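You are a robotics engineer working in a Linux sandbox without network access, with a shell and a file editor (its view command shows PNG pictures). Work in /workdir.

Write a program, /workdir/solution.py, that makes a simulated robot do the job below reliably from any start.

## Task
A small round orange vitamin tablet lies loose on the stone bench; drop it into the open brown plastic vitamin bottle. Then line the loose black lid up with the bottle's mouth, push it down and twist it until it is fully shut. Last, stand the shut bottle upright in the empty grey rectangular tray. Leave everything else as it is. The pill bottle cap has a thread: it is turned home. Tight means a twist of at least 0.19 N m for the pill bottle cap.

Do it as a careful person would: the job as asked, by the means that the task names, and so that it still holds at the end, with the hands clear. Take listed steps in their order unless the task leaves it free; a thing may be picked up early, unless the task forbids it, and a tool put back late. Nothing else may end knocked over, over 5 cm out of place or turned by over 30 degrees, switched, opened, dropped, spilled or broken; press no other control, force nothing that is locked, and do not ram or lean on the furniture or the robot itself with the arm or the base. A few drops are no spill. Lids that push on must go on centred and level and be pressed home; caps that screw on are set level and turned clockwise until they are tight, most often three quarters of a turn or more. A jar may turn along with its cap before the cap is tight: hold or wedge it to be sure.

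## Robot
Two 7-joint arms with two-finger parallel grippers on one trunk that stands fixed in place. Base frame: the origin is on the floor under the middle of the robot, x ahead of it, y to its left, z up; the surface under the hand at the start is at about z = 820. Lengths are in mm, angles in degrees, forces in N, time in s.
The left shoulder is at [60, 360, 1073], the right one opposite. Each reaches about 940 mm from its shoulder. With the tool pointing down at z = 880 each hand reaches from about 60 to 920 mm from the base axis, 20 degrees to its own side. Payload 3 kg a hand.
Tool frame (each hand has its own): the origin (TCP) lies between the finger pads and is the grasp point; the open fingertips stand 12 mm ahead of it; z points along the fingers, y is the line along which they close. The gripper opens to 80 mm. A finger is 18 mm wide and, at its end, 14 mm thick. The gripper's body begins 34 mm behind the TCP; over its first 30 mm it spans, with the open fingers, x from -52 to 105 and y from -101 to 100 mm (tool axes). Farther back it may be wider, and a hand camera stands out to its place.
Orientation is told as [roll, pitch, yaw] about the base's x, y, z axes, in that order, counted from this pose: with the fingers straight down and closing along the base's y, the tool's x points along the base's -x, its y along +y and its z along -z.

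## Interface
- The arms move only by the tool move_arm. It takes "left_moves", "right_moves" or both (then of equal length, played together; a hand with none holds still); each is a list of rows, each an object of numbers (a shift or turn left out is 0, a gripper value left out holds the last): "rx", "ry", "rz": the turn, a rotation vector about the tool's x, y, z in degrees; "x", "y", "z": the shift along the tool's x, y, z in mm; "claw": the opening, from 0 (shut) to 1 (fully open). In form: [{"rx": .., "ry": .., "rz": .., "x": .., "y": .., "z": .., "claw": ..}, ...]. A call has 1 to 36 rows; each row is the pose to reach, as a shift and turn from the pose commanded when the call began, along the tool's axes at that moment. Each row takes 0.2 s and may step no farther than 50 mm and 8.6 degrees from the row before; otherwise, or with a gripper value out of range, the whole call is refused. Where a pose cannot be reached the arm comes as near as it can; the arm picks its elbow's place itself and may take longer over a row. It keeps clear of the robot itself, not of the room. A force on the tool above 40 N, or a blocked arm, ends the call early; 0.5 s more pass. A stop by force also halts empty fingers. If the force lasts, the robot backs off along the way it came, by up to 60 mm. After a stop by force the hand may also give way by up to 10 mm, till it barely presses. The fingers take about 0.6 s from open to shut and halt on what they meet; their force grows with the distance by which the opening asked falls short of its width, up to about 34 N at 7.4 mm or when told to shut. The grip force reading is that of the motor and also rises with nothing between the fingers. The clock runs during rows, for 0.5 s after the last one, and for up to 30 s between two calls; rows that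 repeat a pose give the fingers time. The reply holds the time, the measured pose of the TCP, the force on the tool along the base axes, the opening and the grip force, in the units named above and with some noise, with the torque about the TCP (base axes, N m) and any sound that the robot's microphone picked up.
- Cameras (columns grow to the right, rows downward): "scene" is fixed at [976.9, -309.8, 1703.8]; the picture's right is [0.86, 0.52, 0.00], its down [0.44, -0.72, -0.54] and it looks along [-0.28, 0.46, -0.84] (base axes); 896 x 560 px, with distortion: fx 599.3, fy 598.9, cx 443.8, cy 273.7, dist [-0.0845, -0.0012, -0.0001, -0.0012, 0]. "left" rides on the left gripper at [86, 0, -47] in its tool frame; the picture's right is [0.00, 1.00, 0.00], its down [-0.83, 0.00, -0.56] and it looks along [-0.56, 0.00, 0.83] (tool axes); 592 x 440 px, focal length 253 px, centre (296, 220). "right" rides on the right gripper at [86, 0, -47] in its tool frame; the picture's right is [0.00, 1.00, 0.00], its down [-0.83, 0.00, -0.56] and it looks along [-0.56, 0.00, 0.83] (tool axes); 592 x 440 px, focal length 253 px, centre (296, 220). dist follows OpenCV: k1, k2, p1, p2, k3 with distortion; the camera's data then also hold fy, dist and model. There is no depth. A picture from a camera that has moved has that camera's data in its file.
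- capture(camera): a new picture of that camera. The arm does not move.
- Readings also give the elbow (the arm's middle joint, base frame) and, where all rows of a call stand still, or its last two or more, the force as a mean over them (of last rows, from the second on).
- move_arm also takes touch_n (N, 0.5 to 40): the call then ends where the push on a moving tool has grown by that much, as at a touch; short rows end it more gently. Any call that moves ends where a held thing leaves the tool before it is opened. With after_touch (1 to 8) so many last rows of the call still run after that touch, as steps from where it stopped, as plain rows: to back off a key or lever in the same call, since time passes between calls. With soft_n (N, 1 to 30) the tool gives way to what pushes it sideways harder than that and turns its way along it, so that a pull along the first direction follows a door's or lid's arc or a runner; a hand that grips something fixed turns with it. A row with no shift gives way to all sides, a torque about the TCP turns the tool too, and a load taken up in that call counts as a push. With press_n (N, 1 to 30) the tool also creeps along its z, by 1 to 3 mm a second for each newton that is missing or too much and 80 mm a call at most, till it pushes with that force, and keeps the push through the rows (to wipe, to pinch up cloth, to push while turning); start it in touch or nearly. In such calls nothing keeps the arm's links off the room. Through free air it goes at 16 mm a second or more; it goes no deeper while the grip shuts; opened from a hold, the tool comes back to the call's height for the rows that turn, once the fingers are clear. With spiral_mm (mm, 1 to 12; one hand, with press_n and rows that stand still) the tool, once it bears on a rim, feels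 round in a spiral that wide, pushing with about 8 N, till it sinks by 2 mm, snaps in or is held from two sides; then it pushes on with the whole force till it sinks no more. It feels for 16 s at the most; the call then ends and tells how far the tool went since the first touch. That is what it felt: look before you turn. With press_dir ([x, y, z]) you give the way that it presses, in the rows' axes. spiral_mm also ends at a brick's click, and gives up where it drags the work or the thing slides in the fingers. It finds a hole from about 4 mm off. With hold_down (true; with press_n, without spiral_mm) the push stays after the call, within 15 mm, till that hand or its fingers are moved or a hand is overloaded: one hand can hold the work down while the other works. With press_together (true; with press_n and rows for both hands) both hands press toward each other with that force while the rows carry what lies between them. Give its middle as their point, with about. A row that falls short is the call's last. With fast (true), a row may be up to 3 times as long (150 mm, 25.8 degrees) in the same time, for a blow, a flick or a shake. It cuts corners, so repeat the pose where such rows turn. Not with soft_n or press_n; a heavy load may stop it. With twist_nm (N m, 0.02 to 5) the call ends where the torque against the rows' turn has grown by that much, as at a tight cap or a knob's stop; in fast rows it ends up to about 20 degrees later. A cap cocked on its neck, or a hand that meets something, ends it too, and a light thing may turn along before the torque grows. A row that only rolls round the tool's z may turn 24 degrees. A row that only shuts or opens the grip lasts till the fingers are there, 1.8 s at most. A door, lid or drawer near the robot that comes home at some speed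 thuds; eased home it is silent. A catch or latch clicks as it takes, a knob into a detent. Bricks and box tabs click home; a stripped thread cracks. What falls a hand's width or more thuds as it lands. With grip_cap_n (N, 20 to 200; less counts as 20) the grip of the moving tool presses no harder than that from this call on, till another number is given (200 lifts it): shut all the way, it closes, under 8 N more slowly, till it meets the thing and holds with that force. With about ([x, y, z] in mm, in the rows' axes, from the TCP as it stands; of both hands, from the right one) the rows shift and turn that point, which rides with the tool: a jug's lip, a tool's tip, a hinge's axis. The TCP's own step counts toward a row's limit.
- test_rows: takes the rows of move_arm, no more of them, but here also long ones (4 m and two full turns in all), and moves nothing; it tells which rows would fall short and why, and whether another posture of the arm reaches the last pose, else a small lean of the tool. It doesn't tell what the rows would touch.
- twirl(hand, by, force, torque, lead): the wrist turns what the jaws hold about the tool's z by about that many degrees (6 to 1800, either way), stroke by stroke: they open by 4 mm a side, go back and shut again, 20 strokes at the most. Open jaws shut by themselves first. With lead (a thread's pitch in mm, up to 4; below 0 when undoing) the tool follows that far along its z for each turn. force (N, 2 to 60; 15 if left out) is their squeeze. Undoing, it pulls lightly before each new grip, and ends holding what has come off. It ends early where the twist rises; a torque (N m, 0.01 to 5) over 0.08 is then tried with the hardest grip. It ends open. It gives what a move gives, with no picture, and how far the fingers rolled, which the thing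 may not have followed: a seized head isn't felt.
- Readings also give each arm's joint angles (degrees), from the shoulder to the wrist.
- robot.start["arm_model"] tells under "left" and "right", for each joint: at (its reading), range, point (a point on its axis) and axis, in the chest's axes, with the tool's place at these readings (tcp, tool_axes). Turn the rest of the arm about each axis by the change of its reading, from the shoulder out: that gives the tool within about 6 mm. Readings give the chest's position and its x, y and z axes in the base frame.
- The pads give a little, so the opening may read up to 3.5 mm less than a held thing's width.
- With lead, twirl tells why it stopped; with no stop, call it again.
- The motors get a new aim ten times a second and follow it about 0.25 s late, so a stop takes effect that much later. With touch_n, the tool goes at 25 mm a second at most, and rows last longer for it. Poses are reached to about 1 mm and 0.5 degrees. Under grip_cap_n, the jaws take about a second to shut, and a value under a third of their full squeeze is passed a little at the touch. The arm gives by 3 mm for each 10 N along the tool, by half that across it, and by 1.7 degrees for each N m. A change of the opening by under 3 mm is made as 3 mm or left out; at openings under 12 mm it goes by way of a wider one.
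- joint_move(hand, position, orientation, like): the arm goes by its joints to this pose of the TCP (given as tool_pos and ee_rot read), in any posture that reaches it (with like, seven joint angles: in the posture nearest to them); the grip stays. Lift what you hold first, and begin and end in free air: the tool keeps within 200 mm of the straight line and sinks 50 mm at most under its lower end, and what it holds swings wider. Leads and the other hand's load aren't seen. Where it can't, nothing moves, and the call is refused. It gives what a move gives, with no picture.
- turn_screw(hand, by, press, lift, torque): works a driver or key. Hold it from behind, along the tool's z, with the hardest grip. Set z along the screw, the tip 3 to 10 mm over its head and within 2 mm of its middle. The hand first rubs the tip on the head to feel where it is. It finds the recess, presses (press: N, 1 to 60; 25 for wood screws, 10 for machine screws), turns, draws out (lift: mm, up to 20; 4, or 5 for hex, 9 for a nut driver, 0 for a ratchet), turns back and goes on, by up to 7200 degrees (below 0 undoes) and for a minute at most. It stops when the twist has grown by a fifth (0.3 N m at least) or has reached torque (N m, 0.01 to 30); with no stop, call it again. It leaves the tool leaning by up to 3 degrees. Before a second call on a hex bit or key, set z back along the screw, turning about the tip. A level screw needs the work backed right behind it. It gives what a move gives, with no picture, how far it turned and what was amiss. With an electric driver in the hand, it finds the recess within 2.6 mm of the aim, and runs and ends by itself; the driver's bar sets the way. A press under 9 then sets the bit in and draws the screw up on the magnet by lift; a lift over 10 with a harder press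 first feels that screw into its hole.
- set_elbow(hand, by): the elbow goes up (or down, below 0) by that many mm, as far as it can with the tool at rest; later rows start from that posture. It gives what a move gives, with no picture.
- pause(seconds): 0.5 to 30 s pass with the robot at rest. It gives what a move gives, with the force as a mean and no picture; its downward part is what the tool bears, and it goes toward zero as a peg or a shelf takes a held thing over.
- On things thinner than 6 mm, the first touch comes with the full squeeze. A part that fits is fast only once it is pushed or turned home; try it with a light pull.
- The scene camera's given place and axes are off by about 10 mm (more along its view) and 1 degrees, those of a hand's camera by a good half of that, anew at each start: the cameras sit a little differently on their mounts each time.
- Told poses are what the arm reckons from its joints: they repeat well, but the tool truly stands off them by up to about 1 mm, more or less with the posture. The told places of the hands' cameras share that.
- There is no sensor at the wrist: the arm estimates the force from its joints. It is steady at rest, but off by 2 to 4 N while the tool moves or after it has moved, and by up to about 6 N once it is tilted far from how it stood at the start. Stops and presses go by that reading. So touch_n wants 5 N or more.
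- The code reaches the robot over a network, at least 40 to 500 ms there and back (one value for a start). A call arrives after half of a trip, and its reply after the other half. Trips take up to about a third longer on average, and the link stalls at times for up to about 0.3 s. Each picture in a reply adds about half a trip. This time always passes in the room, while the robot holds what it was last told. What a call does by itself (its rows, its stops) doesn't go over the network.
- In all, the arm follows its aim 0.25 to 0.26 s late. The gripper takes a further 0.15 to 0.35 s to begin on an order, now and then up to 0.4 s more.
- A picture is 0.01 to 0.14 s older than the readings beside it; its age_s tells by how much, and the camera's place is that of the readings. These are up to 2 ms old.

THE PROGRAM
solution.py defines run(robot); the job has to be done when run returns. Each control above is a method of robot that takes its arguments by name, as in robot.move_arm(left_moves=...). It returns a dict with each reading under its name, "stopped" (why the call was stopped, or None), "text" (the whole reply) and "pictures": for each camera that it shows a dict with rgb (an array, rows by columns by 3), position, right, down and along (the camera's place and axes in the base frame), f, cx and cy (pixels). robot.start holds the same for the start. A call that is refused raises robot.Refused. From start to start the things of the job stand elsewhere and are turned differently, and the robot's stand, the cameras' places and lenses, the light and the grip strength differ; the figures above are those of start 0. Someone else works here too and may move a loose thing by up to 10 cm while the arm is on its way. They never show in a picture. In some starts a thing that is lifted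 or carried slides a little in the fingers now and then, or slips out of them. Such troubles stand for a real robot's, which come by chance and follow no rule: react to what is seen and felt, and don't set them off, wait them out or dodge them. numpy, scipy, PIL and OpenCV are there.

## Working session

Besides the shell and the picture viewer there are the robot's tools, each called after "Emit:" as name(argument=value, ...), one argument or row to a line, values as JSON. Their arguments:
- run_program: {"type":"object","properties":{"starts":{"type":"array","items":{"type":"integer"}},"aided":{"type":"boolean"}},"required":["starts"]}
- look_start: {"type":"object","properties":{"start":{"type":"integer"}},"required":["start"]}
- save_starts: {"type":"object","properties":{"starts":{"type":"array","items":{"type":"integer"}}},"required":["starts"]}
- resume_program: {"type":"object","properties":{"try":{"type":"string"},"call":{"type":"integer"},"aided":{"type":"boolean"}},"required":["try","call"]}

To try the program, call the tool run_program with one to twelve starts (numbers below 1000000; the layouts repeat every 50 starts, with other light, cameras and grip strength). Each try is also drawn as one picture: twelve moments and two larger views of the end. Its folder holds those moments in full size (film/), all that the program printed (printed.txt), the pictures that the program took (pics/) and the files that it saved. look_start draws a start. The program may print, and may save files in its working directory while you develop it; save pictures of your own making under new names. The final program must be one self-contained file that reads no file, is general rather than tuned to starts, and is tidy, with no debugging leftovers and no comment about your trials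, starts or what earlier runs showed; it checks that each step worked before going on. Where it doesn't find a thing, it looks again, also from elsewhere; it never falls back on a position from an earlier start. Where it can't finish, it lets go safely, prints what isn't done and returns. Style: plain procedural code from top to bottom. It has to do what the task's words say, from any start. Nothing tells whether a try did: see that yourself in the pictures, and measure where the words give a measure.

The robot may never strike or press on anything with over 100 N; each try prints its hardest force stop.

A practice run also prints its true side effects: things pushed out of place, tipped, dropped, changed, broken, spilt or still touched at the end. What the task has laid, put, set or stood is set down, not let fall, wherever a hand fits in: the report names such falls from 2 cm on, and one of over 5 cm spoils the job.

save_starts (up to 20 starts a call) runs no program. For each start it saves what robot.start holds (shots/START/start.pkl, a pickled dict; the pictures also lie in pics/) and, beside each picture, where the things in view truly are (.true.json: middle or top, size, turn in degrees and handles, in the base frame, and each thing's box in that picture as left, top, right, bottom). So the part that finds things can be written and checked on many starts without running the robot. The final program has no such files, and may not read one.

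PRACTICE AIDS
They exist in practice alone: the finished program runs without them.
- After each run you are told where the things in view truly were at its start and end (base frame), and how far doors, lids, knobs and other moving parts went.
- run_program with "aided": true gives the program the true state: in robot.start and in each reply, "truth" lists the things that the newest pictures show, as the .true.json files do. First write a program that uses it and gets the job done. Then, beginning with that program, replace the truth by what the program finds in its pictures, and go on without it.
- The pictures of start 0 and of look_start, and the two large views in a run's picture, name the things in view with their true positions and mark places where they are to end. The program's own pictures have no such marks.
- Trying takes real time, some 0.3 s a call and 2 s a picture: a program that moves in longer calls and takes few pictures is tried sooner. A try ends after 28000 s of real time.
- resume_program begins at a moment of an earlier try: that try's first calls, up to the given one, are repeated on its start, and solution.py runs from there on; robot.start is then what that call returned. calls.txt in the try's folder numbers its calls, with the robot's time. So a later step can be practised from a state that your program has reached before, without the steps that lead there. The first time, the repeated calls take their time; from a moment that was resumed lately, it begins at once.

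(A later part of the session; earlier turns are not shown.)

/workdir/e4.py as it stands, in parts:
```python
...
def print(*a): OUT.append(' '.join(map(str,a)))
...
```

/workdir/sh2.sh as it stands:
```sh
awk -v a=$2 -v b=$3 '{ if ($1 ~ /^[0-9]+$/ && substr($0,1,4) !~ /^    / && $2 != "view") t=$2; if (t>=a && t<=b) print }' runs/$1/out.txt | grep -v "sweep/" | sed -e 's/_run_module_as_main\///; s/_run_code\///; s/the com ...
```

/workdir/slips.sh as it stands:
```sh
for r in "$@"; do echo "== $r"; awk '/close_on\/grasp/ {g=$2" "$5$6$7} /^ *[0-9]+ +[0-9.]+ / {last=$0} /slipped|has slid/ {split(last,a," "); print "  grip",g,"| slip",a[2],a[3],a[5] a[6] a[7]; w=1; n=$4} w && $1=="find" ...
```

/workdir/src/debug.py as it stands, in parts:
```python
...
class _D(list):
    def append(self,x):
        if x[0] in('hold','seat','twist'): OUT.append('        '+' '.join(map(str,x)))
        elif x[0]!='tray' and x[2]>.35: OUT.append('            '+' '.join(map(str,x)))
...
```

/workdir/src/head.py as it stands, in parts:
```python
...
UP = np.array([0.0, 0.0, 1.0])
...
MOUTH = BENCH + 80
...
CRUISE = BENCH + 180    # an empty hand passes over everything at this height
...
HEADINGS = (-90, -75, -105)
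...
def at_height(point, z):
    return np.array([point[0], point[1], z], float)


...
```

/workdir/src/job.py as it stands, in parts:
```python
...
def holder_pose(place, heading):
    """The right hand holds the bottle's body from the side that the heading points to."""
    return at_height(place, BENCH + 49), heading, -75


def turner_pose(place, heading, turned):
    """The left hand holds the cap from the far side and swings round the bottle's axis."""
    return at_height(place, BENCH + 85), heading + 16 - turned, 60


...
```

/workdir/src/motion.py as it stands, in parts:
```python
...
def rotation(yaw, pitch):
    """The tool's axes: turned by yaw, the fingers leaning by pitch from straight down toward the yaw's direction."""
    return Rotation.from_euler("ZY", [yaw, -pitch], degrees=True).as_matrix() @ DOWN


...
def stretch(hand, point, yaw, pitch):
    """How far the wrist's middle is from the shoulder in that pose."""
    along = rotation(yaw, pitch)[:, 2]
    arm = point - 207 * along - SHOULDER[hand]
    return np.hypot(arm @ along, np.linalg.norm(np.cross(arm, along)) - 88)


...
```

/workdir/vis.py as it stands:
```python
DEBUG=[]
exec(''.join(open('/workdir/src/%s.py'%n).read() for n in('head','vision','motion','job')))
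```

View /workdir/v/a.png

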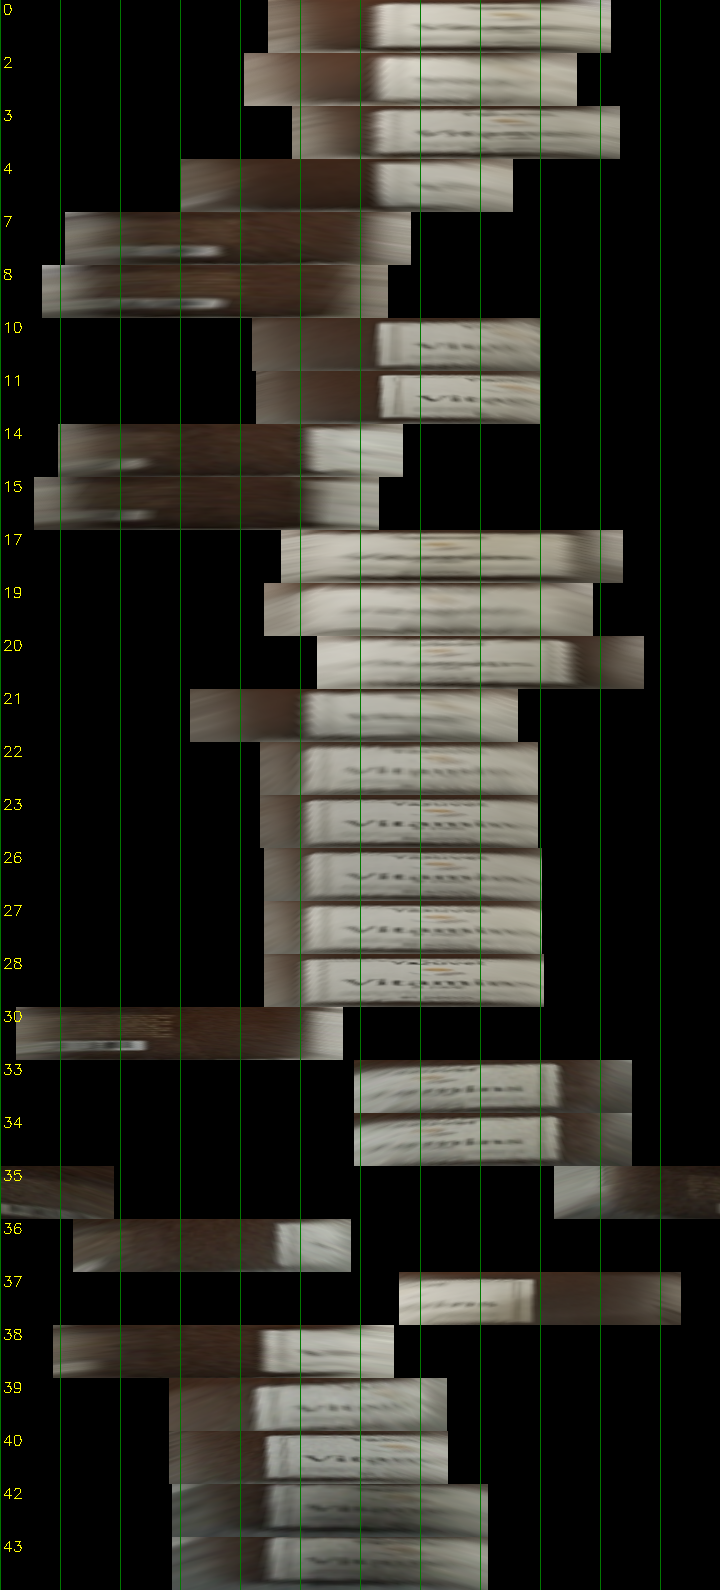

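Emit:
run_program(
  starts=[158,159,160,161,162,163,164,165,166,167,168,169],
)

```text
start 158: the program ran to its end; ended at 291 s after 172 calls; force stops 0; side effects: none; picture: runs/035_start158/film.png
truly, at the start (base frame, mm): chewable tablet middle [837.0, -325.0, 823.0], turned -31.0 degrees; pill bottle middle [774.0, -37.0, 860.0], turned 53.0 degrees; unit2 drawer3 in tray top [772.0, 517.0, 824.0], turned 13.0 degrees; pill bottle cap middle [730.0, 130.0, 828.0], turned 90.0 degrees; drawer tray middle [772.0, 517.0, 837.0], turned 13.0 degrees
truly, at the end (base frame, mm): pill bottle middle [772.0, 518.0, 864.0], turned 4.0 degrees; unit2 drawer3 in tray top [772.0, 517.0, 824.0], turned 13.0 degrees; pill bottle cap middle [772.0, 518.0, 899.0], turned -135.0 degrees; drawer tray middle [772.0, 517.0, 837.0], turned 13.0 degrees
truly, parts that move: face care drawer slides from 0 (shut) to 390 (open) mm: 0 at the start, 0 to 0 on the way, 0 at the end; cosmetics fridge door turns from 0 (shut) to 110 (open) degrees: 0 at the start, 0 to 0 on the way, 0 at the end; hand care drawer slides from 0 (shut) to 390 (open) mm: 0 at the start, 0 to 0 on the way, 0 at the end; wax heat dial turns from 0 (shut) to 160 (open) degrees: 0 at the start, 0 to 0 on the way, 0 at the end; steamer switch turns from -10 (shut) to 10 (open) degrees: -10 at the start, -10 to -10 on the way, -10 at the end; steamer lid turns from 0 (shut) to 105 (open) degrees: -0 at the start, -0 to -0 on the way, -0 at the end; foot care drawer slides from 0 (shut) to 390 (open) mm: 0 at the start, 0 to 0 on the way, 0 at the end; mask drawer slides from 0 (shut) to 390 (open) mm: 0 at the start, 0 to 0 on the way, 0 at the end
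291 The shut bottle stands in the tray with the tablet in it.

start 159: the program ran to its end; ended at 320 s after 197 calls; force stops 0; side effects: none; picture: runs/035_start159/film.png
truly, at the start (base frame, mm): chewable tablet middle [724.0, -382.0, 823.0], turned -146.0 degrees; pill bottle middle [803.0, -209.0, 860.0], turned 17.0 degrees; unit2 drawer3 in tray top [644.0, 360.0, 824.0], turned -45.0 degrees; pill bottle cap middle [680.0, 80.0, 828.0], turned 90.0 degrees; drawer tray middle [644.0, 360.0, 837.0], turned -45.0 degrees
truly, at the end (base frame, mm): pill bottle middle [644.0, 360.0, 864.0], turned -90.0 degrees; unit2 drawer3 in tray top [644.0, 360.0, 824.0], turned -45.0 degrees; pill bottle cap middle [644.0, 360.0, 899.0], turned 165.0 degrees; drawer tray middle [644.0, 360.0, 837.0], turned -45.0 degrees
truly, parts that move: cosmetics fridge door turns from 0 (shut) to 110 (open) degrees: 0 at the start, 0 to 0 on the way, 0 at the end; face care drawer slides from 0 (shut) to 390 (open) mm: 0 at the start, 0 to 0 on the way, 0 at the end; steamer switch turns from -10 (shut) to 10 (open) degrees: -10 at the start, -10 to -10 on the way, -10 at the end; ultrasonic start button slides from 0 (shut) to 3 (open) mm: -0 at the start, -0 to -0 on the way, -0 at the end; lipstick drawer slides from 0 (shut) to 390 (open) mm: 0 at the start, 0 to 0 on the way, 0 at the end; hand care drawer slides from 0 (shut) to 390 (open) mm: 0 at the start, 0 to 0 on the way, 0 at the end; wax heat dial turns from 0 (shut) to 160 (open) degrees: 0 at the start, 0 to 0 on the way, 0 at the end
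320 The shut bottle stands in the tray with the tablet in it.

start 160: the program ran to its end; ended at 988 s after 495 calls; force stops 0; side effects: none; picture: runs/035_start160/film.png
truly, at the start (base frame, mm): chewable tablet middle [574.0, -243.0, 823.0], turned -26.0 degrees; pill bottle middle [757.0, 10.0, 860.0], turned -114.0 degrees; unit2 drawer3 in tray top [689.0, 348.0, 824.0], turned 26.0 degrees; drawer tray middle [689.0, 348.0, 837.0], turned 26.0 degrees; pill bottle cap middle [680.0, 80.0, 828.0], turned 90.0 degrees; serum bottle dropper middle [910.0, -360.0, 893.0], turned -100.0 degrees; ring middle [888.0, 359.0, 828.0], turned 90.0 degrees; bangle middle [912.0, 302.0, 831.0], turned 90.0 degrees; serum bottle middle [910.0, -360.0, 852.0], turned -100.0 degrees; trinket dish middle [910.0, 330.0, 829.0], turned 94.0 degrees; ring middle [923.0, 369.0, 828.0], turned 90.0 degrees; face cloth middle [938.0, -178.0, 823.0], its own corners [[1044.0, -274.0, 823.0], [1036.0, -77.0, 823.0], [837.0, -84.0, 823.0], [846.0, -282.0, 823.0]], 100% lying open
truly, at the end (base frame, mm): pill bottle middle [758.0, 12.0, 860.0], turned -130.0 degrees; unit2 drawer3 in tray top [689.0, 348.0, 824.0], turned 26.0 degrees; drawer tray middle [689.0, 348.0, 837.0], turned 26.0 degrees
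truly, parts that move: cosmetics fridge door turns from 0 (shut) to 110 (open) degrees: 0 at the start, 0 to 0 on the way, 0 at the end; face care drawer slides from 0 (shut) to 390 (open) mm: 0 at the start, 0 to 0 on the way, 0 at the end; steamer switch turns from -10 (shut) to 10 (open) degrees: -10 at the start, -10 to -10 on the way, -10 at the end; ultrasonic start button slides from 0 (shut) to 3 (open) mm: -0 at the start, -0 to -0 on the way, -0 at the end; lipstick drawer slides from 0 (shut) to 390 (open) mm: 0 at the start, 0 to 0 on the way, 0 at the end; hand care drawer slides from 0 (shut) to 390 (open) mm: 0 at the start, 0 to 0 on the way, 0 at the end; wax heat dial turns from 0 (shut) to 160 (open) degrees: 0 at the start, 0 to 0 on the way, 0 at the end; wax warmer lid turns from 0 (shut) to 105 (open) degrees: -0 at the start, -0 to -0 on the way, -0 at the end
143 Setback: the right hand fell short of where it was sent
206 Setback: the right hand fell short of where it was sent
269 Setback: the right hand fell short of where it was sent
334 Setback: the right hand fell short of where it was sent
400 Setback: the right hand fell short of where it was sent
465 Setback: the right hand fell short of where it was sent
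528 Setback: the right hand fell short of where it was sent
593 Setback: the right hand fell short of where it was sent
657 Setback: the right hand fell short of where it was sent
726 Setback: the right hand fell short of where it was sent
790 Setback: the right hand fell short of where it was sent
853 Setback: the right hand fell short of where it was sent
917 Setback: the right hand fell short of where it was sent
981 Setback: the right hand fell short of where it was sent
988 Not done: cap tight, in tray

start 161: the program ran to its end; ended at 247 s after 163 calls; force stops 0; side effects: none; picture: runs/035_start161/film.png
truly, at the start (base frame, mm): chewable tablet middle [729.0, -232.0, 823.0], turned 97.0 degrees; pill bottle middle [790.0, 182.0, 860.0], turned 24.0 degrees; unit2 drawer3 in tray top [696.0, 410.0, 824.0], turned 94.0 degrees; drawer tray middle [696.0, 410.0, 837.0], turned 94.0 degrees; pill bottle cap middle [680.0, 130.0, 828.0], turned 90.0 degrees
truly, at the end (base frame, mm): pill bottle middle [697.0, 410.0, 864.0], turned -22.0 degrees; unit2 drawer3 in tray top [696.0, 410.0, 824.0], turned 94.0 degrees; pill bottle cap middle [697.0, 410.0, 899.0], turned -129.0 degrees; drawer tray middle [696.0, 410.0, 837.0], turned 94.0 degrees
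truly, parts that move: cosmetics fridge door turns from 0 (shut) to 110 (open) degrees: 0 at the start, 0 to 0 on the way, 0 at the end; face care drawer slides from 0 (shut) to 390 (open) mm: 0 at the start, 0 to 0 on the way, 0 at the end; ultrasonic start button slides from 0 (shut) to 3 (open) mm: -0 at the start, -0 to -0 on the way, -0 at the end; hand care drawer slides from 0 (shut) to 390 (open) mm: 0 at the start, 0 to 0 on the way, 0 at the end; wax heat dial turns from 0 (shut) to 160 (open) degrees: 0 at the start, 0 to 0 on the way, 0 at the end; steamer switch turns from -10 (shut) to 10 (open) degrees: -10 at the start, -10 to -10 on the way, -10 at the end; lipstick drawer slides from 0 (shut) to 390 (open) mm: 0 at the start, 0 to 0 on the way, 0 at the end
247 The shut bottle stands in the tray with the tablet in it.

start 162: the program ran to its end; ended at 242 s after 149 calls; force stops 0; side effects: none; picture: runs/035_start162/film.png
truly, at the start (base frame, mm): chewable tablet middle [642.0, -419.0, 823.0], turned 16.0 degrees; pill bottle middle [637.0, -56.0, 860.0], turned -168.0 degrees; unit2 drawer3 in tray top [759.0, 427.0, 824.0], turned 132.0 degrees; drawer tray middle [759.0, 427.0, 837.0], turned 132.0 degrees; pill bottle cap middle [730.0, 80.0, 828.0], turned 90.0 degrees; ring middle [938.0, 359.0, 828.0], turned 90.0 degrees
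truly, at the end (base frame, mm): pill bottle middle [758.0, 427.0, 864.0], turned 166.0 degrees; unit2 drawer3 in tray top [759.0, 427.0, 824.0], turned 132.0 degrees; pill bottle cap middle [758.0, 427.0, 899.0], turned -90.0 degrees; drawer tray middle [759.0, 427.0, 837.0], turned 132.0 degrees
truly, parts that move: face care drawer slides from 0 (shut) to 390 (open) mm: 0 at the start, 0 to 0 on the way, 0 at the end; cosmetics fridge door turns from 0 (shut) to 110 (open) degrees: 0 at the start, 0 to 0 on the way, 0 at the end; lipstick drawer slides from 0 (shut) to 390 (open) mm: 0 at the start, 0 to 0 on the way, 0 at the end; hand care drawer slides from 0 (shut) to 390 (open) mm: 0 at the start, 0 to 0 on the way, 0 at the end; wax heat dial turns from 0 (shut) to 160 (open) degrees: 0 at the start, 0 to 0 on the way, 0 at the end; foot care drawer slides from 0 (shut) to 390 (open) mm: 0 at the start, 0 to 0 on the way, 0 at the end; mask drawer slides from 0 (shut) to 390 (open) mm: 0 at the start, 0 to 0 on the way, 0 at the end; steamer switch turns from -10 (shut) to 10 (open) degrees: -10 at the start, -10 to -10 on the way, -10 at the end
242 The shut bottle stands in the tray with the tablet in it.

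start 163: the program ran to its end; ended at 316 s after 194 calls; force stops 0; side effects: none; picture: runs/035_start163/film.png
truly, at the start (base frame, mm): chewable tablet middle [797.0, -395.0, 823.0], turned -118.0 degrees; pill bottle middle [648.0, -110.0, 860.0], turned 120.0 degrees; unit2 drawer3 in tray top [651.0, 331.0, 824.0], turned 124.0 degrees; drawer tray middle [651.0, 331.0, 837.0], turned 124.0 degrees; pill bottle cap middle [680.0, 30.0, 828.0], turned 90.0 degrees; serum bottle dropper middle [910.0, -410.0, 893.0], turned -100.0 degrees
truly, at the end (base frame, mm): pill bottle middle [653.0, 331.0, 864.0], turned 74.0 degrees; unit2 drawer3 in tray top [651.0, 331.0, 824.0], turned 124.0 degrees; pill bottle cap middle [653.0, 331.0, 899.0], turned -132.0 degrees; drawer tray middle [651.0, 331.0, 837.0], turned 124.0 degrees
truly, parts that move: face care drawer slides from 0 (shut) to 390 (open) mm: 0 at the start, 0 to 0 on the way, 0 at the end; cosmetics fridge door turns from 0 (shut) to 110 (open) degrees: 0 at the start, 0 to 0 on the way, 0 at the end; hand care drawer slides from 0 (shut) to 390 (open) mm: 0 at the start, 0 to 0 on the way, 0 at the end; steamer switch turns from -10 (shut) to 10 (open) degrees: -10 at the start, -10 to -10 on the way, -10 at the end; lipstick drawer slides from 0 (shut) to 390 (open) mm: 0 at the start, 0 to 0 on the way, 0 at the end; ultrasonic start button slides from 0 (shut) to 3 (open) mm: -0 at the start, -0 to -0 on the way, -0 at the end; steamer lid turns from 0 (shut) to 105 (open) degrees: -0 at the start, -0 to -0 on the way, -0 at the end; mask drawer slides from 0 (shut) to 390 (open) mm: 0 at the start, 0 to 0 on the way, 0 at the end
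167 Setback: the left hand fell short of where it was sent
316 The shut bottle stands in the tray with the tablet in it.

start 164: the program ran to its end; ended at 732 s after 431 calls; force stops 0; side effects: pills tipped; picture: runs/035_start164/film.png
truly, at the start (base frame, mm): chewable tablet middle [642.0, -53.0, 823.0], turned 6.0 degrees; pill bottle middle [803.0, -225.0, 860.0], turned -43.0 degrees; unit2 drawer3 in tray top [724.0, 367.0, 824.0], turned -55.0 degrees; pill bottle cap middle [730.0, 80.0, 828.0], turned 90.0 degrees; drawer tray middle [724.0, 367.0, 837.0], turned -55.0 degrees
truly, at the end (base frame, mm): pill bottle middle [830.0, 82.0, 841.0], turned 174.0 degrees; unit2 drawer3 in tray top [724.0, 367.0, 824.0], turned -55.0 degrees; drawer tray middle [724.0, 367.0, 837.0], turned -55.0 degrees
truly, parts that move: face care drawer slides from 0 (shut) to 390 (open) mm: 0 at the start, 0 to 0 on the way, 0 at the end; cosmetics fridge door turns from 0 (shut) to 110 (open) degrees: 0 at the start, 0 to 0 on the way, 0 at the end; lipstick drawer slides from 0 (shut) to 390 (open) mm: 0 at the start, 0 to 0 on the way, 0 at the end; hand care drawer slides from 0 (shut) to 390 (open) mm: 0 at the start, 0 to 0 on the way, 0 at the end; steamer switch turns from -10 (shut) to 10 (open) degrees: -10 at the start, -10 to -10 on the way, -10 at the end; wax heat dial turns from 0 (shut) to 160 (open) degrees: 0 at the start, 0 to 0 on the way, 0 at the end; foot care drawer slides from 0 (shut) to 390 (open) mm: 0 at the start, 0 to 0 on the way, 0 at the end
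233 ['stopped in row 6 (left hand): the held thing left the tool; the commanded pose is now the measured one']
233 Setback: the bottle slipped out of the fingers
273 Setback: the bottle has fallen where it is out of reach
311 Setback: the bottle has fallen where it is out of reach
349 Setback: the bottle has fallen where it is out of reach
386 Setback: the bottle has fallen where it is out of reach
424 Setback: the bottle has fallen where it is out of reach
462 Setback: the bottle has fallen where it is out of reach
500 Setback: the bottle has fallen where it is out of reach
538 Setback: the bottle has fallen where it is out of reach
575 Setback: the bottle has fallen where it is out of reach
612 Setback: the bottle has fallen where it is out of reach
650 Setback: the bottle has fallen where it is out of reach
688 Setback: the bottle has fallen where it is out of reach
726 Setback: the bottle has fallen where it is out of reach
732 Not done: in tray

start 165: the program ran to its end; ended at 237 s after 147 calls; force stops 0; side effects: none; picture: runs/035_start165/film.png
truly, at the start (base frame, mm): chewable tablet middle [648.0, -25.0, 823.0], turned 171.0 degrees; pill bottle middle [791.0, -32.0, 860.0], turned -52.0 degrees; unit2 drawer3 in tray top [763.0, 275.0, 824.0], turned -99.0 degrees
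truly, at the end (base frame, mm): pill bottle middle [760.0, 275.0, 864.0], turned -75.0 degrees; unit2 drawer3 in tray top [763.0, 275.0, 824.0], turned -99.0 degrees; pill bottle cap middle [760.0, 275.0, 899.0], turned -97.0 degrees; drawer tray middle [763.0, 275.0, 837.0], turned -99.0 degrees
truly, parts that move: face care drawer slides from 0 (shut) to 390 (open) mm: 0 at the start, 0 to 0 on the way, 0 at the end; cosmetics fridge door turns from 0 (shut) to 110 (open) degrees: 0 at the start, 0 to 0 on the way, 0 at the end; lipstick drawer slides from 0 (shut) to 390 (open) mm: 0 at the start, 0 to 0 on the way, 0 at the end; hand care drawer slides from 0 (shut) to 390 (open) mm: 0 at the start, 0 to 0 on the way, 0 at the end; wax heat dial turns from 0 (shut) to 160 (open) degrees: 0 at the start, 0 to 0 on the way, 0 at the end; steamer switch turns from -10 (shut) to 10 (open) degrees: -10 at the start, -10 to -10 on the way, -10 at the end; foot care drawer slides from 0 (shut) to 390 (open) mm: 0 at the start, 0 to 0 on the way, 0 at the end; ultrasonic start button slides from 0 (shut) to 3 (open) mm: -0 at the start, -0 to -0 on the way, -0 at the end
237 The shut bottle stands in the tray with the tablet in it.

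start 166: the program ran to its end; ended at 317 s after 171 calls; force stops 0; side effects: none; picture: runs/035_start166/film.png
truly, at the start (base frame, mm): chewable tablet middle [808.0, -73.0, 823.0], turned 6.0 degrees; pill bottle middle [663.0, 49.0, 860.0], turned -153.0 degrees; unit2 drawer3 in tray top [754.0, 455.0, 824.0], turned -158.0 degrees; pill bottle cap middle [730.0, 80.0, 828.0], turned 90.0 degrees
truly, at the end (base frame, mm): pill bottle middle [755.0, 455.0, 864.0], turned 161.0 degrees; unit2 drawer3 in tray top [754.0, 455.0, 824.0], turned -158.0 degrees; pill bottle cap middle [755.0, 455.0, 899.0], turned -108.0 degrees; drawer tray middle [754.0, 455.0, 837.0], turned -158.0 degrees
truly, parts that move: face care drawer slides from 0 (shut) to 390 (open) mm: 0 at the start, 0 to 0 on the way, 0 at the end; cosmetics fridge door turns from 0 (shut) to 110 (open) degrees: 0 at the start, 0 to 0 on the way, 0 at the end; lipstick drawer slides from 0 (shut) to 390 (open) mm: 0 at the start, 0 to 0 on the way, 0 at the end; hand care drawer slides from 0 (shut) to 390 (open) mm: 0 at the start, 0 to 0 on the way, 0 at the end; foot care drawer slides from 0 (shut) to 390 (open) mm: 0 at the start, 0 to 0 on the way, 0 at the end; steamer switch turns from -10 (shut) to 10 (open) degrees: -10 at the start, -10 to -10 on the way, -10 at the end; wax heat dial turns from 0 (shut) to 160 (open) degrees: 0 at the start, 0 to 0 on the way, 0 at the end; ultrasonic start button slides from 0 (shut) to 3 (open) mm: -0 at the start, -0 to -0 on the way, -0 at the end
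317 The shut bottle stands in the tray with the tablet in it.

start 167: the program ran to its end; ended at 267 s after 147 calls; force stops 0; side effects: none; picture: runs/035_start167/film.png
truly, at the start (base frame, mm): chewable tablet middle [763.0, -240.0, 823.0], turned -137.0 degrees; pill bottle middle [680.0, 24.0, 860.0], turned -4.0 degrees; unit2 drawer3 in tray top [707.0, 223.0, 824.0], turned -62.0 degrees; drawer tray middle [707.0, 223.0, 837.0], turned -62.0 degrees; pill bottle cap middle [680.0, 80.0, 828.0], turned 90.0 degrees; serum bottle dropper middle [910.0, -360.0, 893.0], turned -100.0 degrees
truly, at the end (base frame, mm): pill bottle middle [707.0, 224.0, 864.0], turned -21.0 degrees; unit2 drawer3 in tray top [707.0, 223.0, 824.0], turned -62.0 degrees; pill bottle cap middle [707.0, 224.0, 899.0], turned -86.0 degrees; drawer tray middle [707.0, 223.0, 837.0], turned -62.0 degrees
truly, parts that move: cosmetics fridge door turns from 0 (shut) to 110 (open) degrees: 0 at the start, 0 to 0 on the way, 0 at the end; face care drawer slides from 0 (shut) to 390 (open) mm: 0 at the start, 0 to 0 on the way, 0 at the end; steamer switch turns from -10 (shut) to 10 (open) degrees: -10 at the start, -10 to -10 on the way, -10 at the end; lipstick drawer slides from 0 (shut) to 390 (open) mm: 0 at the start, 0 to 0 on the way, 0 at the end; hand care drawer slides from 0 (shut) to 390 (open) mm: 0 at the start, 0 to 0 on the way, 0 at the end; ultrasonic start button slides from 0 (shut) to 3 (open) mm: -0 at the start, -0 to -0 on the way, -0 at the end; wax heat dial turns from 0 (shut) to 160 (open) degrees: 0 at the start, 0 to 0 on the way, 0 at the end; wax warmer lid turns from 0 (shut) to 105 (open) degrees: -0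 at the start, -0 to -0 on the way, -0 at the end
267 The shut bottle stands in the tray with the tablet in it.

start 168: the program ran to its end; ended at 233 s after 148 calls; force stops 0; side effects: none; picture: runs/035_start168/film.png
truly, at the start (base frame, mm): chewable tablet middle [825.0, -343.0, 823.0], turned -25.0 degrees; pill bottle middle [719.0, -159.0, 860.0], turned -160.0 degrees; unit2 drawer3 in tray top [621.0, 305.0, 824.0], turned -171.0 degrees; pill bottle cap middle [680.0, 130.0, 828.0], turned 90.0 degrees; drawer tray middle [621.0, 305.0, 837.0], turned -171.0 degrees; serum bottle dropper middle [910.0, -310.0, 893.0], turned -100.0 degrees; serum bottle middle [910.0, -310.0, 852.0], turned -100.0 degrees
truly, at the end (base frame, mm): pill bottle middle [621.0, 305.0, 864.0], turned -172.0 degrees; unit2 drawer3 in tray top [621.0, 305.0, 824.0], turned -171.0 degrees; pill bottle cap middle [621.0, 305.0, 899.0], turned -106.0 degrees; drawer tray middle [621.0, 305.0, 837.0], turned -171.0 degrees
truly, parts that move: cosmetics fridge door turns from 0 (shut) to 110 (open) degrees: 0 at the start, 0 to 0 on the way, 0 at the end; face care drawer slides from 0 (shut) to 390 (open) mm: 0 at the start, 0 to 0 on the way, 0 at the end; ultrasonic start button slides from 0 (shut) to 3 (open) mm: -0 at the start, -0 to -0 on the way, -0 at the end; hand care drawer slides from 0 (shut) to 390 (open) mm: 0 at the start, 0 to 0 on the way, 0 at the end; wax heat dial turns from 0 (shut) to 160 (open) degrees: 0 at the start, 0 to 0 on the way, 0 at the end; steamer switch turns from -10 (shut) to 10 (open) degrees: -10 at the start, -10 to -10 on the way, -10 at the end; steamer lid turns from 0 (shut) to 105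 (open) degrees: -0 at the start, -0 to -0 on the way, -0 at the end; lipstick drawer slides from 0 (shut) to 390 (open) mm: 0 at the start, 0 to 0 on the way, 0 at the end
233 The shut bottle stands in the tray with the tablet in it.

start 169: the program ran to its end; ended at 265 s after 146 calls; force stops 0; side effects: none; picture: runs/035_start169/film.png
truly, at the start (base frame, mm): chewable tablet middle [612.0, -136.0, 823.0], turned 76.0 degrees; pill bottle middle [723.0, -129.0, 860.0], turned 83.0 degrees; unit2 drawer3 in tray top [656.0, 251.0, 824.0], turned 84.0 degrees; drawer tray middle [656.0, 251.0, 837.0], turned 84.0 degrees; pill bottle cap middle [680.0, 30.0, 828.0], turned 90.0 degrees; wax pot middle [910.0, 50.0, 856.0], turned -90.0 degrees; wax spatula middle [910.0, 140.0, 821.0], turned 93.0 degrees
truly, at the end (base frame, mm): pill bottle middle [656.0, 252.0, 864.0], turned 62.0 degrees; unit2 drawer3 in tray top [656.0, 251.0, 824.0], turned 84.0 degrees; pill bottle cap middle [656.0, 252.0, 899.0], turned -103.0 degrees; drawer tray middle [656.0, 251.0, 837.0], turned 84.0 degrees
truly, parts that move: face care drawer slides from 0 (shut) to 390 (open) mm: 0 at the start, 0 to 0 on the way, 0 at the end; cosmetics fridge door turns from 0 (shut) to 110 (open) degrees: 0 at the start, 0 to 0 on the way, 0 at the end; hand care drawer slides from 0 (shut) to 390 (open) mm: 0 at the start, 0 to 0 on the way, 0 at the end; steamer switch turns from -10 (shut) to 10 (open) degrees: -10 at the start, -10 to -10 on the way, -10 at the end; lipstick drawer slides from 0 (shut) to 390 (open) mm: 0 at the start, 0 to 0 on the way, 0 at the end; ultrasonic start button slides from 0 (shut) to 3 (open) mm: -0 at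 the start, -0 to -0 on the way, -0 at the end; wax heat dial turns from 0 (shut) to 160 (open) degrees: 0 at the start, 0 to 0 on the way, 0 at the end; foot care drawer slides from 0 (shut) to 390 (open) mm: 0 at the start, 0 to 0 on the way, 0 at the end
264 The shut bottle stands in the tray with the tablet in it.
```

```bash
cd /workdir && sh sh2.sh 035_start160 128 150 260 | grep -v "^            "; echo; sh sh2.sh 035_start163 150 172 260| grep -v "^            "; echo; sh sh2.sh 035_start164 220 275 160| grep -v "^            \| view"; grep -c "fell short\|falls short" runs/03[45]_*/out.txt | grep -v ":0"
```

```text
 69  131.6 tighten_cap/travel l [757.3, 11.8, 999.7] [-59.  -0.] w63.7 g0.1 q[ 19  52  15  50 -12  79 -28] 
 70  132.9 tighten_cap/travel l [758.8, 10.7, 964.7] [-59.   0.] w63.7 g0.0 q[ 19  53  15  54 -12  74 -28] 
 71 view 22 left
        find bottle in 1 -> [758.5  12.8]
 72  134.8 tighten_cap/travel l [758.2, 11.3, 1000.4] [-59.   0.] w63.7 g0.1 q[ 19  52  15  50 -12  78 -28] 
 73  136.7 tighten_cap/travel l [725.2, 138.4, 1000.1] [-59.   0.] w63.7 g0.1 q[  4  32  18  85 -10  65 -35] 
 74  140.2 tighten_cap/travel r [766.0, -77.9, 999.9] [-50. -15.] w79.9 g0.1 q[15 51  6 50  9 84 68] 
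 75  141.5 tighten_cap/travel r [780.2, -71.5, 999.8] [-50. -15.] w79.9 g0.1 q[16 64  6 28  8 94 69] 
 76  142.6 tighten_cap r [778.8, -71.6, 997.5] [-51. -18.] w79.9 g0.1 q[15 65  7 27 10 94 70] ['right hand out of reach, approached as far as the arm can: row 1 (row 1: the arm is stretched; short by 3.0 mm and 3.0 degrees)']
>>> Setback: the right hand fell short of where it was sent
 77  145.9 free_hands/park/travel l [479.4, 379.2, 1120.2] [0. 0.] w79.7 g0.1 q[-10 -25   6 137   3  68  -5] 
 78  149.7 free_hands/park/travel r [479.4, -379.9, 1119.6] [0. 0.] w79.9 g0.0 q[ 12 -25 -13 136  -6  68   2] 

 95  151.3 tighten_cap/twist_home l [651.1, -110.1, 906.0] [-75.  60.] w64.3 g0.1 q[-15  66  63 105  16  -3 -86] 
 96  152.9 twist_home/grasp/set_jaws l [649.8, -110.5, 906.6] [-76.  60.] w36.2 g31.9 q[-15  66  64 105  16  -3 -85] 
 97  153.9 tighten_cap/twist_home l [649.8, -110.0, 906.6] [-76.  60.] w36.2 g32.2 q[-15  66  63 105  16  -2 -85] 
        twist 3 0.22
 98  154.9 tighten_cap/twist_home l [649.2, -110.0, 906.5] [-80.  60.] w36.2 g32.3 q[-16  66  63 104  15   3 -86] 
        twist 6 0.47
 99  155.9 tighten_cap/twist_home l [648.7, -109.6, 906.5] [-83.  60.] w36.2 g31.7 q[-16  66  63 102  14   8 -87] 
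        twist 9 0.4
100  156.9 tighten_cap/twist_home l [648.5, -109.5, 906.6] [-86.  60.] w36.2 g31.9 q[-17  66  63 101  13  12 -88] 
        twist 12 0.16
101  157.9 tighten_cap/twist_home l [648.7, -109.5, 906.5] [-89.  60.] w36.2 g32.1 q[-17  66  63  99  12  16 -89] 
        twist 15 0.1
102  158.9 tighten_cap/twist_home l [648.8, -109.3, 906.4] [-92.  60.] w36.2 g32.4 q[-17  67  63  98  11  20 -90] 
        twist 18 0.23
103  159.9 tighten_cap/twist_home l [649.0, -109.6, 906.3] [-94.  60.] w36.2 g32.1 q[-17  68  63  96  10  23 -91] 
        twist 21 0.4
104  160.9 tighten_cap/twist_home l [648.2, -110.4, 906.1] [-98.  60.] w36.2 g31.9 q[-16  68  62  94   9  28 -91] 
        twist 24 0.58
105  161.9 tighten_cap/twist_home l [648.5, -110.5, 905.9] [-101.   60.] w36.2 g31.7 q[-16  68  62  92   8  32 -92] 
        twist 27 0.6
106  162.9 tighten_cap/twist_home l [649.4, -109.4, 905.4] [-104.   60.] w36.1 g32.2 q[-15  69  62  89   7  36 -94] 
        twist 30 0.49
107  165.2 tighten_cap/twist_home/set_jaws l [649.0, -110.6, 905.5] [-104.   60.] w64.2 g0.1 q[-15  69  62  90   7  35 -94] 
108  166.8 tighten_cap/withdraw/back_off l [668.3, -47.7, 927.4] [-105.   60.] w64.2 g0.0 q[-23  66  63  91   8  43 -94] 
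>>> Setback: the left hand fell short of where it was sent
109  168.4 free_hands/withdraw/back_off l [684.3, 10.9, 962.8] [-105.   60.] w64.2 g0.0 q[-30  63  65  92   8  49 -95] 
110  169.6 free_hands/withdraw l [683.8, 10.4, 1022.6] [-105.   60.] w64.2 g0.1 q[-32  58  69  92  10  51 -92] 
111  172.0 free_hands/withdraw l [684.3, 10.4, 1010.2] [-105.   -0.] w64.2 g0.1 q[  1  40  40  79 -26  70 -62] 

132  220.7 pick/home_in/travel l [741.8, -19.7, 999.6] [-14.   0.] w64.0 g0.1 q[ 23  52  12  50 -10  79  19] 
133  222.5 pick/home_in/travel l [740.9, -21.0, 994.0] [-15.   0.] w64.0 g0.1 q[ 23  52  13  51 -10  77  18] 
        find bottle in 1 -> [744.4 -19.7]
135  224.3 pick/home_in/travel l [744.5, -19.6, 939.4] [-14.   0.] w64.0 g0.1 q[ 23  55  12  54 -11  72  18] 
        find bottle in 1 -> [744.2 -19.7]
137  227.3 stand_in_tray/pick/close_on l [744.6, -19.3, 898.5] [-14.  -0.] w64.0 g0.1 q[ 23  57  12  56 -10  68  19] 
138  229.6 close_on/grasp/set_jaws l [744.6, -19.3, 898.6] [-14.  -0.] w36.7 g18.2 q[ 23  57  12  56 -11  68  19] 
139  230.9 stand_in_tray/carry_low/carry l [744.0, -19.3, 913.2] [-14.  -0.] w36.7 g18.1 q[ 23  56  12  55 -10  70  19] 
140  232.6 stand_in_tray/carry_low/carry l [737.9, 99.5, 913.4] [-14.  -0.] w18.8 g0.1 q[12 42 12 81 -9 58 12] ['stopped in row 6 (left hand): the held thing le
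>>> Setback: the bottle slipped out of the fingers
141  234.1 free_hands/withdraw/set_jaws l [738.0, 99.4, 913.4] [-14.  -0.] w43.8 g0.0 q[12 42 12 81 -9 58 12] 
142  235.6 free_hands/withdraw/back_off l [738.2, 99.2, 958.0] [-14.  -0.] w43.8 g0.0 q[12 39 12 80 -8 63 11] 
143  236.9 free_hands/withdraw l [737.6, 98.9, 1017.9] [-14.  -0.] w43.8 g0.0 q[12 36 12 75 -8 70 11] 
144  239.9 free_hands/park/travel l [480.1, 379.9, 1119.6] [0. 0.] w79.8 g0.0 q[ -4 -24   1 136   1  68  -3] 
        find tray in 10 -> [724.  368.   34.5]
        find bottle in 10 -> [829.3  84.8  83.9]
>>> Setback: the bottle has fallen where it is out of reach
runs/035_start160/out.txt:14
runs/035_start163/out.txt:1
```

View /workdir/runs/035_start164/film.png

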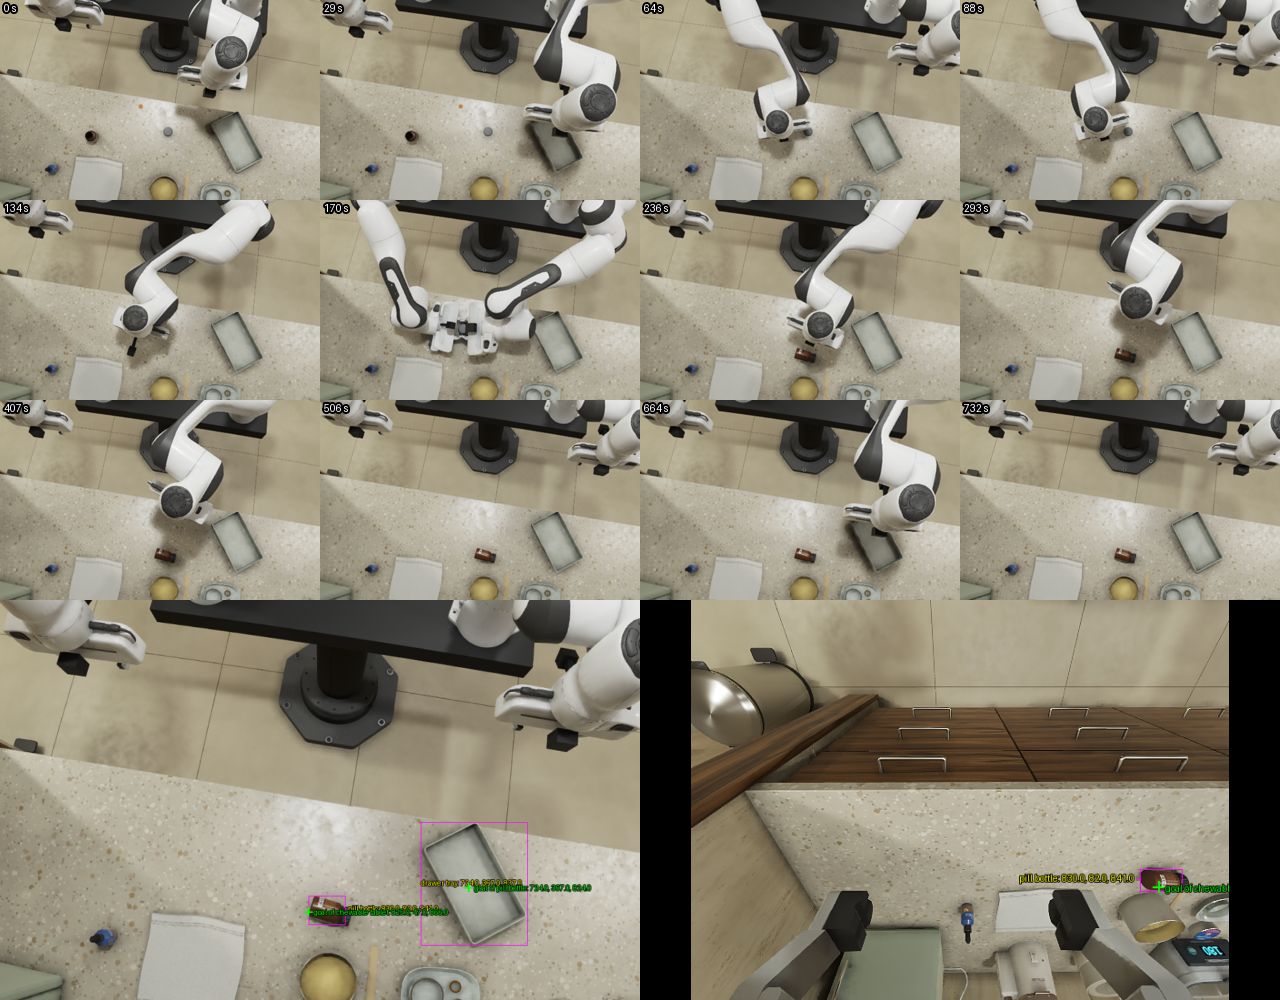

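```bash
cd /workdir && grep -E "^(10[6-9]|11[0-6]) " runs/035_start163/out.txt | cut -c1-250; grep -h "tighten_cap/withdraw/back_off l" -B1 runs/03[45]_*/out.txt | grep -v "^--" | sed 's/q\[.*//' | awk '{print $5,$6,$7,$8,$9,$10,$11,$12,$13}' | paste - - ; sh slips.sh 034_start61
cat > t20.py <<'E'
from vis import *
for h in HEADINGS:
    print(h)
    for y in (-220,-150,-80,0,40):
        row=[]
        for x in (620,680,720,750,765):
            p,yaw,pitch=holder_pose(np.array([x,y]),h); al=rotation(yaw,pitch)[:,2]
            a=[*at_height(p-90*al,CRUISE),yaw+25,-15]; b=[*(p-90*al+60*UP),yaw,pitch]
            q,ty,tp=turner_pose(np.array([x,y]),h,0)
            row.append('%3d/%3d/%3d'%(max(stretch('right',w[:3],*w[3:]) for w in np.linspace(a,b,6)),max(stretch('left',*turner_pose(np.array([x,y]),h,t)) for t in (0,36)),stretch('left',at_height([x,y],MOUTH+65),0,0)))
        print(y,row)
E
python3 t20.py
```

```text
106  162.9 _run_code/tighten_cap/twist_home l [649.4, -109.4, 905.4] [-104.   60.] F[-13.2, -2.6, 28.6] w36.1 g32.2 q[-15  69  62  89   7  36 -94] 
107  165.2 tighten_cap/twist_home/set_jaws l [649.0, -110.6, 905.5] [-104.   60.] F[0.6, -1.0, -0.9] w64.2 g0.1 q[-15  69  62  90   7  35 -94] 
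108  166.8 tighten_cap/withdraw/back_off l [668.3, -47.7, 927.4] [-105.   60.] F[-0.7, -2.7, -1.7] w64.2 g0.0 q[-23  66  63  91   8  43 -94] 
109  168.4 free_hands/withdraw/back_off l [684.3, 10.9, 962.8] [-105.   60.] F[0.3, -1.6, -1.0] w64.2 g0.0 q[-30  63  65  92   8  49 -95] 
110  169.6 _run_code/free_hands/withdraw l [683.8, 10.4, 1022.6] [-105.   60.] F[-0.3, -1.1, -1.1] w64.2 g0.1 q[-32  58  69  92  10  51 -92] 
111  172.0 _run_code/free_hands/withdraw l [684.3, 10.4, 1010.2] [-105.   -0.] F[-1.2, 0.3, 0.6] w64.2 g0.1 q[  1  40  40  79 -26  70 -62] 
112  175.6 free_hands/park/travel l [480.1, 380.4, 1120.2] [ 0. -0.] F[-0.7, -1.5, 0.5] w80.0 g0.1 q[-31 -27  25 136  12  70 -13] 
113  176.9 free_hands/withdraw/set_jaws r [647.1, -111.3, 868.9] [-90. -75.] F[0.6, 0.2, 0.0] w65.9 g0.0 q[ -7  40  16 108  80  66  36] 
114  178.5 free_hands/withdraw/back_off r [647.9, -178.6, 886.8] [-90. -75.] F[1.1, -0.9, -1.0] w65.9 g0.1 q[-12  37  14 110  75  72  37] 
115  179.7 _run_code/free_hands/withdraw r [647.4, -178.6, 947.5] [-90. -75.] F[0.6, -1.5, -0.4] w65.9 g0.1 q[-13  29  14 112  75  73  41] 
116  183.3 _run_code/free_hands/withdraw r [647.6, -178.8, 1010.2] [-65.  -0.] F[0.1, -1.9, -2.0] w65.9 g0.0 q[ 14  15   3 108  -1  57  82] 
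[686.4, -110.8, 904.1] [-87. 60.] F[-0.3, 0.4, -2.1] w64.2	[683.3, -50.5, 938.7] [-87. 60.] F[-1.6, -0.8, -1.2] w64.2
[647.8, -109.9, 905.8] [-98. 60.] F[-2.3, -1.8, -2.4] w64.4	[656.1, -49.8, 940.1] [-98. 60.] F[-1.0, -1.5, -4.2] w64.4
[742.4, -19.4, 905.1] [-109. 60.] F[-0.7, -1.4, -0.8] w64.2	[762.5, 36.4, 937.7] [-111. 60.] F[0.5, -1.2, 0.6] w64.2
[740.3, -19.0, 905.6] [-105. 60.] F[0.6, 4.1, -0.9] w64.5	[755.2, 39.2, 940.9] [-105. 60.] F[1.2, 3.6, -2.0] w64.5
[617.1, -65.4, 905.4] [-86. 60.] F[0.0, -1.6, 3.2] w63.5	[613.4, -5.3, 939.2] [-87. 60.] F[0.3, -3.6, 4.6] w63.5
[641.2, -113.0, 904.9] [-108. 60.] F[-0.8, 1.4, -2.2] w64.3	[659.0, -55.5, 940.2] [-108. 60.] F[-1.2, 0.6, -1.4] w64.3
[682.6, -104.1, 904.4] [-105. 60.] F[-0.1, -2.3, 4.6] w64.0	[697.4, -46.1, 940.0] [-105. 60.] F[-0.1, -1.2, 2.4] w64.0
[673.9, -111.4, 893.7] [-105. 60.] F[-3.3, 2.0, 7.9] w63.3	[691.0, -53.4, 926.8] [-105. 60.] F[1.0, 0.4, -0.1] w64.4
[634.7, -108.3, 904.9] [-90. 60.] F[0.0, 1.2, 1.9] w64.4	[634.8, -48.2, 939.6] [-90. 60.] F[-1.7, 1.0, -3.1] w64.4
[682.0, -107.4, 905.0] [-105. 60.] F[1.9, -2.0, 0.7] w64.3	[697.3, -48.1, 940.2] [-105. 60.] F[1.0, -2.8, 0.2] w64.3
[642.2, -49.3, 905.1] [-102. 60.] F[-0.5, -0.6, -0.6] w64.3	[654.7, 10.0, 940.1] [-102. 60.] F[0.7, 0.1, -1.4] w64.3
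[724.2, 25.3, 905.0] [-110. 60.] F[-2.2, -1.0, 2.5] w64.3	[745.6, 83.2, 939.8] [-111. 60.] F[0.6, -1.3, 2.4] w64.3
[741.3, -20.5, 905.6] [-91. 60.] F[-2.0, -0.7, 1.7] w64.2	[742.9, 37.6, 935.2] [-93. 60.] F[-2.1, -0.5, 1.0] w64.2
[677.9, -110.2, 900.8] [-100. 60.] F[1.2, -0.4, -1.2] w64.4	[688.2, -50.7, 936.1] [-100. 60.] F[0.7, 0.0, -0.8] w64.4
[726.4, 25.9, 905.1] [-104. 60.] F[-3.1, 1.2, -1.1] w64.2	[741.3, 85.9, 939.8] [-104. 60.] F[-1.7, -1.0, -0.5] w64.2
[726.7, -33.1, 904.8] [-109. 60.] F[-0.7, 0.8, 1.3] w64.4	[745.0, 21.0, 939.1] [-110. 60.] F[-0.3, -0.1, 1.9] w64.4
[649.0, -110.6, 905.5] [-104. 60.] F[0.6, -1.0, -0.9] w64.2	[668.3, -47.7, 927.4] [-105. 60.] F[-0.7, -2.7, -1.7] w64.2
[648.6, -102.2, 905.9] [-83. 60.] F[-1.3, -2.3, -0.7] w64.1	[641.3, -42.1, 938.3] [-84. 60.] F[0.0, -1.4, -1.3] w64.1
[739.6, -20.9, 905.0] [-87. 60.] F[-0.5, 1.0, 0.9] w64.3	[737.1, 39.5, 939.8] [-87. 60.] F[-1.8, 0.6, 0.4] w64.3
[740.1, -19.8, 905.2] [-111. 60.] F[-1.7, 0.8, -1.4] w63.5	[761.8, 36.6, 940.4] [-111. 60.] F[-2.2, 0.2, 0.7] w63.5
[724.6, -20.1, 905.6] [-83. 60.] F[-1.5, -1.5, 0.4] w64.3	[717.7, 39.6, 938.8] [-84. 60.] F[-2.8, -2.3, 0.7] w64.3
[711.8, -36.0, 904.6] [-101. 60.] F[-0.7, 0.1, -1.9] w63.5	[722.7, 24.0, 941.1] [-102. 60.] F[0.4, -0.9, -2.7] w63.5
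[681.5, -108.1, 905.5] [-105. 60.] F[0.0, -0.6, 1.2] w64.4	[698.3, -49.5, 941.2] [-105. 60.] F[-1.9, -1.9, 1.8] w64.4
[694.2, -81.5, 904.7] [-105. 60.] F[0.0, 0.7, 0.7] w64.3	[710.3, -22.3, 939.5] [-105. 60.] F[0.4, 0.3, 0.0] w64.3
== 034_start61
 grip 294.9 [727.6,19.4,898.8] | slip 298.8 stand_in_tray/carry_low/carry [711.6,203.6,914.2]
 -> find bottle in 10 -> [739.4 150.9 438.5]
-90
-220 ['519/663/725', '578/712/767', '617/746/796', '647/772/819', '661/785/830']
-150 ['517/625/676', '576/677/721', '615/713/752', '645/740/776', '660/753/788']
-80 ['528/593/631', '585/648/679', '623/685/712', '652/713/737', '667/727/749']
0 ['551/565/586', '606/622/636', '643/661/671', '671/690/697', '685/704/710']
40 ['566/554/565', '620/613/617', '656/652/653', '684/681/679', '698/696/693']
-75
-220 ['579/628/725', '638/676/767', '678/709/796', '707/734/819', '722/747/830']
-150 ['571/588/676', '630/639/721', '670/673/752', '700/700/776', '715/713/788']
-80 ['573/553/631', '633/607/679', '672/643/712', '702/670/737', '717/684/749']
0 ['590/521/586', '647/578/636', '685/616/671', '714/645/697', '728/659/710']
40 ['602/510/565', '658/567/617', '695/606/653', '724/635/679', '738/650/693']
-105
-220 ['476/706/725', '534/757/767', '573/791/796', '603/817/819', '617/831/830']
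-150 ['480/670/676', '538/723/721', '577/759/752', '606/787/776', '621/800/788']
-80 ['493/640/631', '549/695/679', '588/733/712', '616/761/737', '631/775/749']
0 ['517/613/586', '571/671/636', '608/709/671', '636/738/697', '650/753/710']
40 ['532/603/565', '586/661/617', '622/700/653', '649/730/679', '663/745/693']
```

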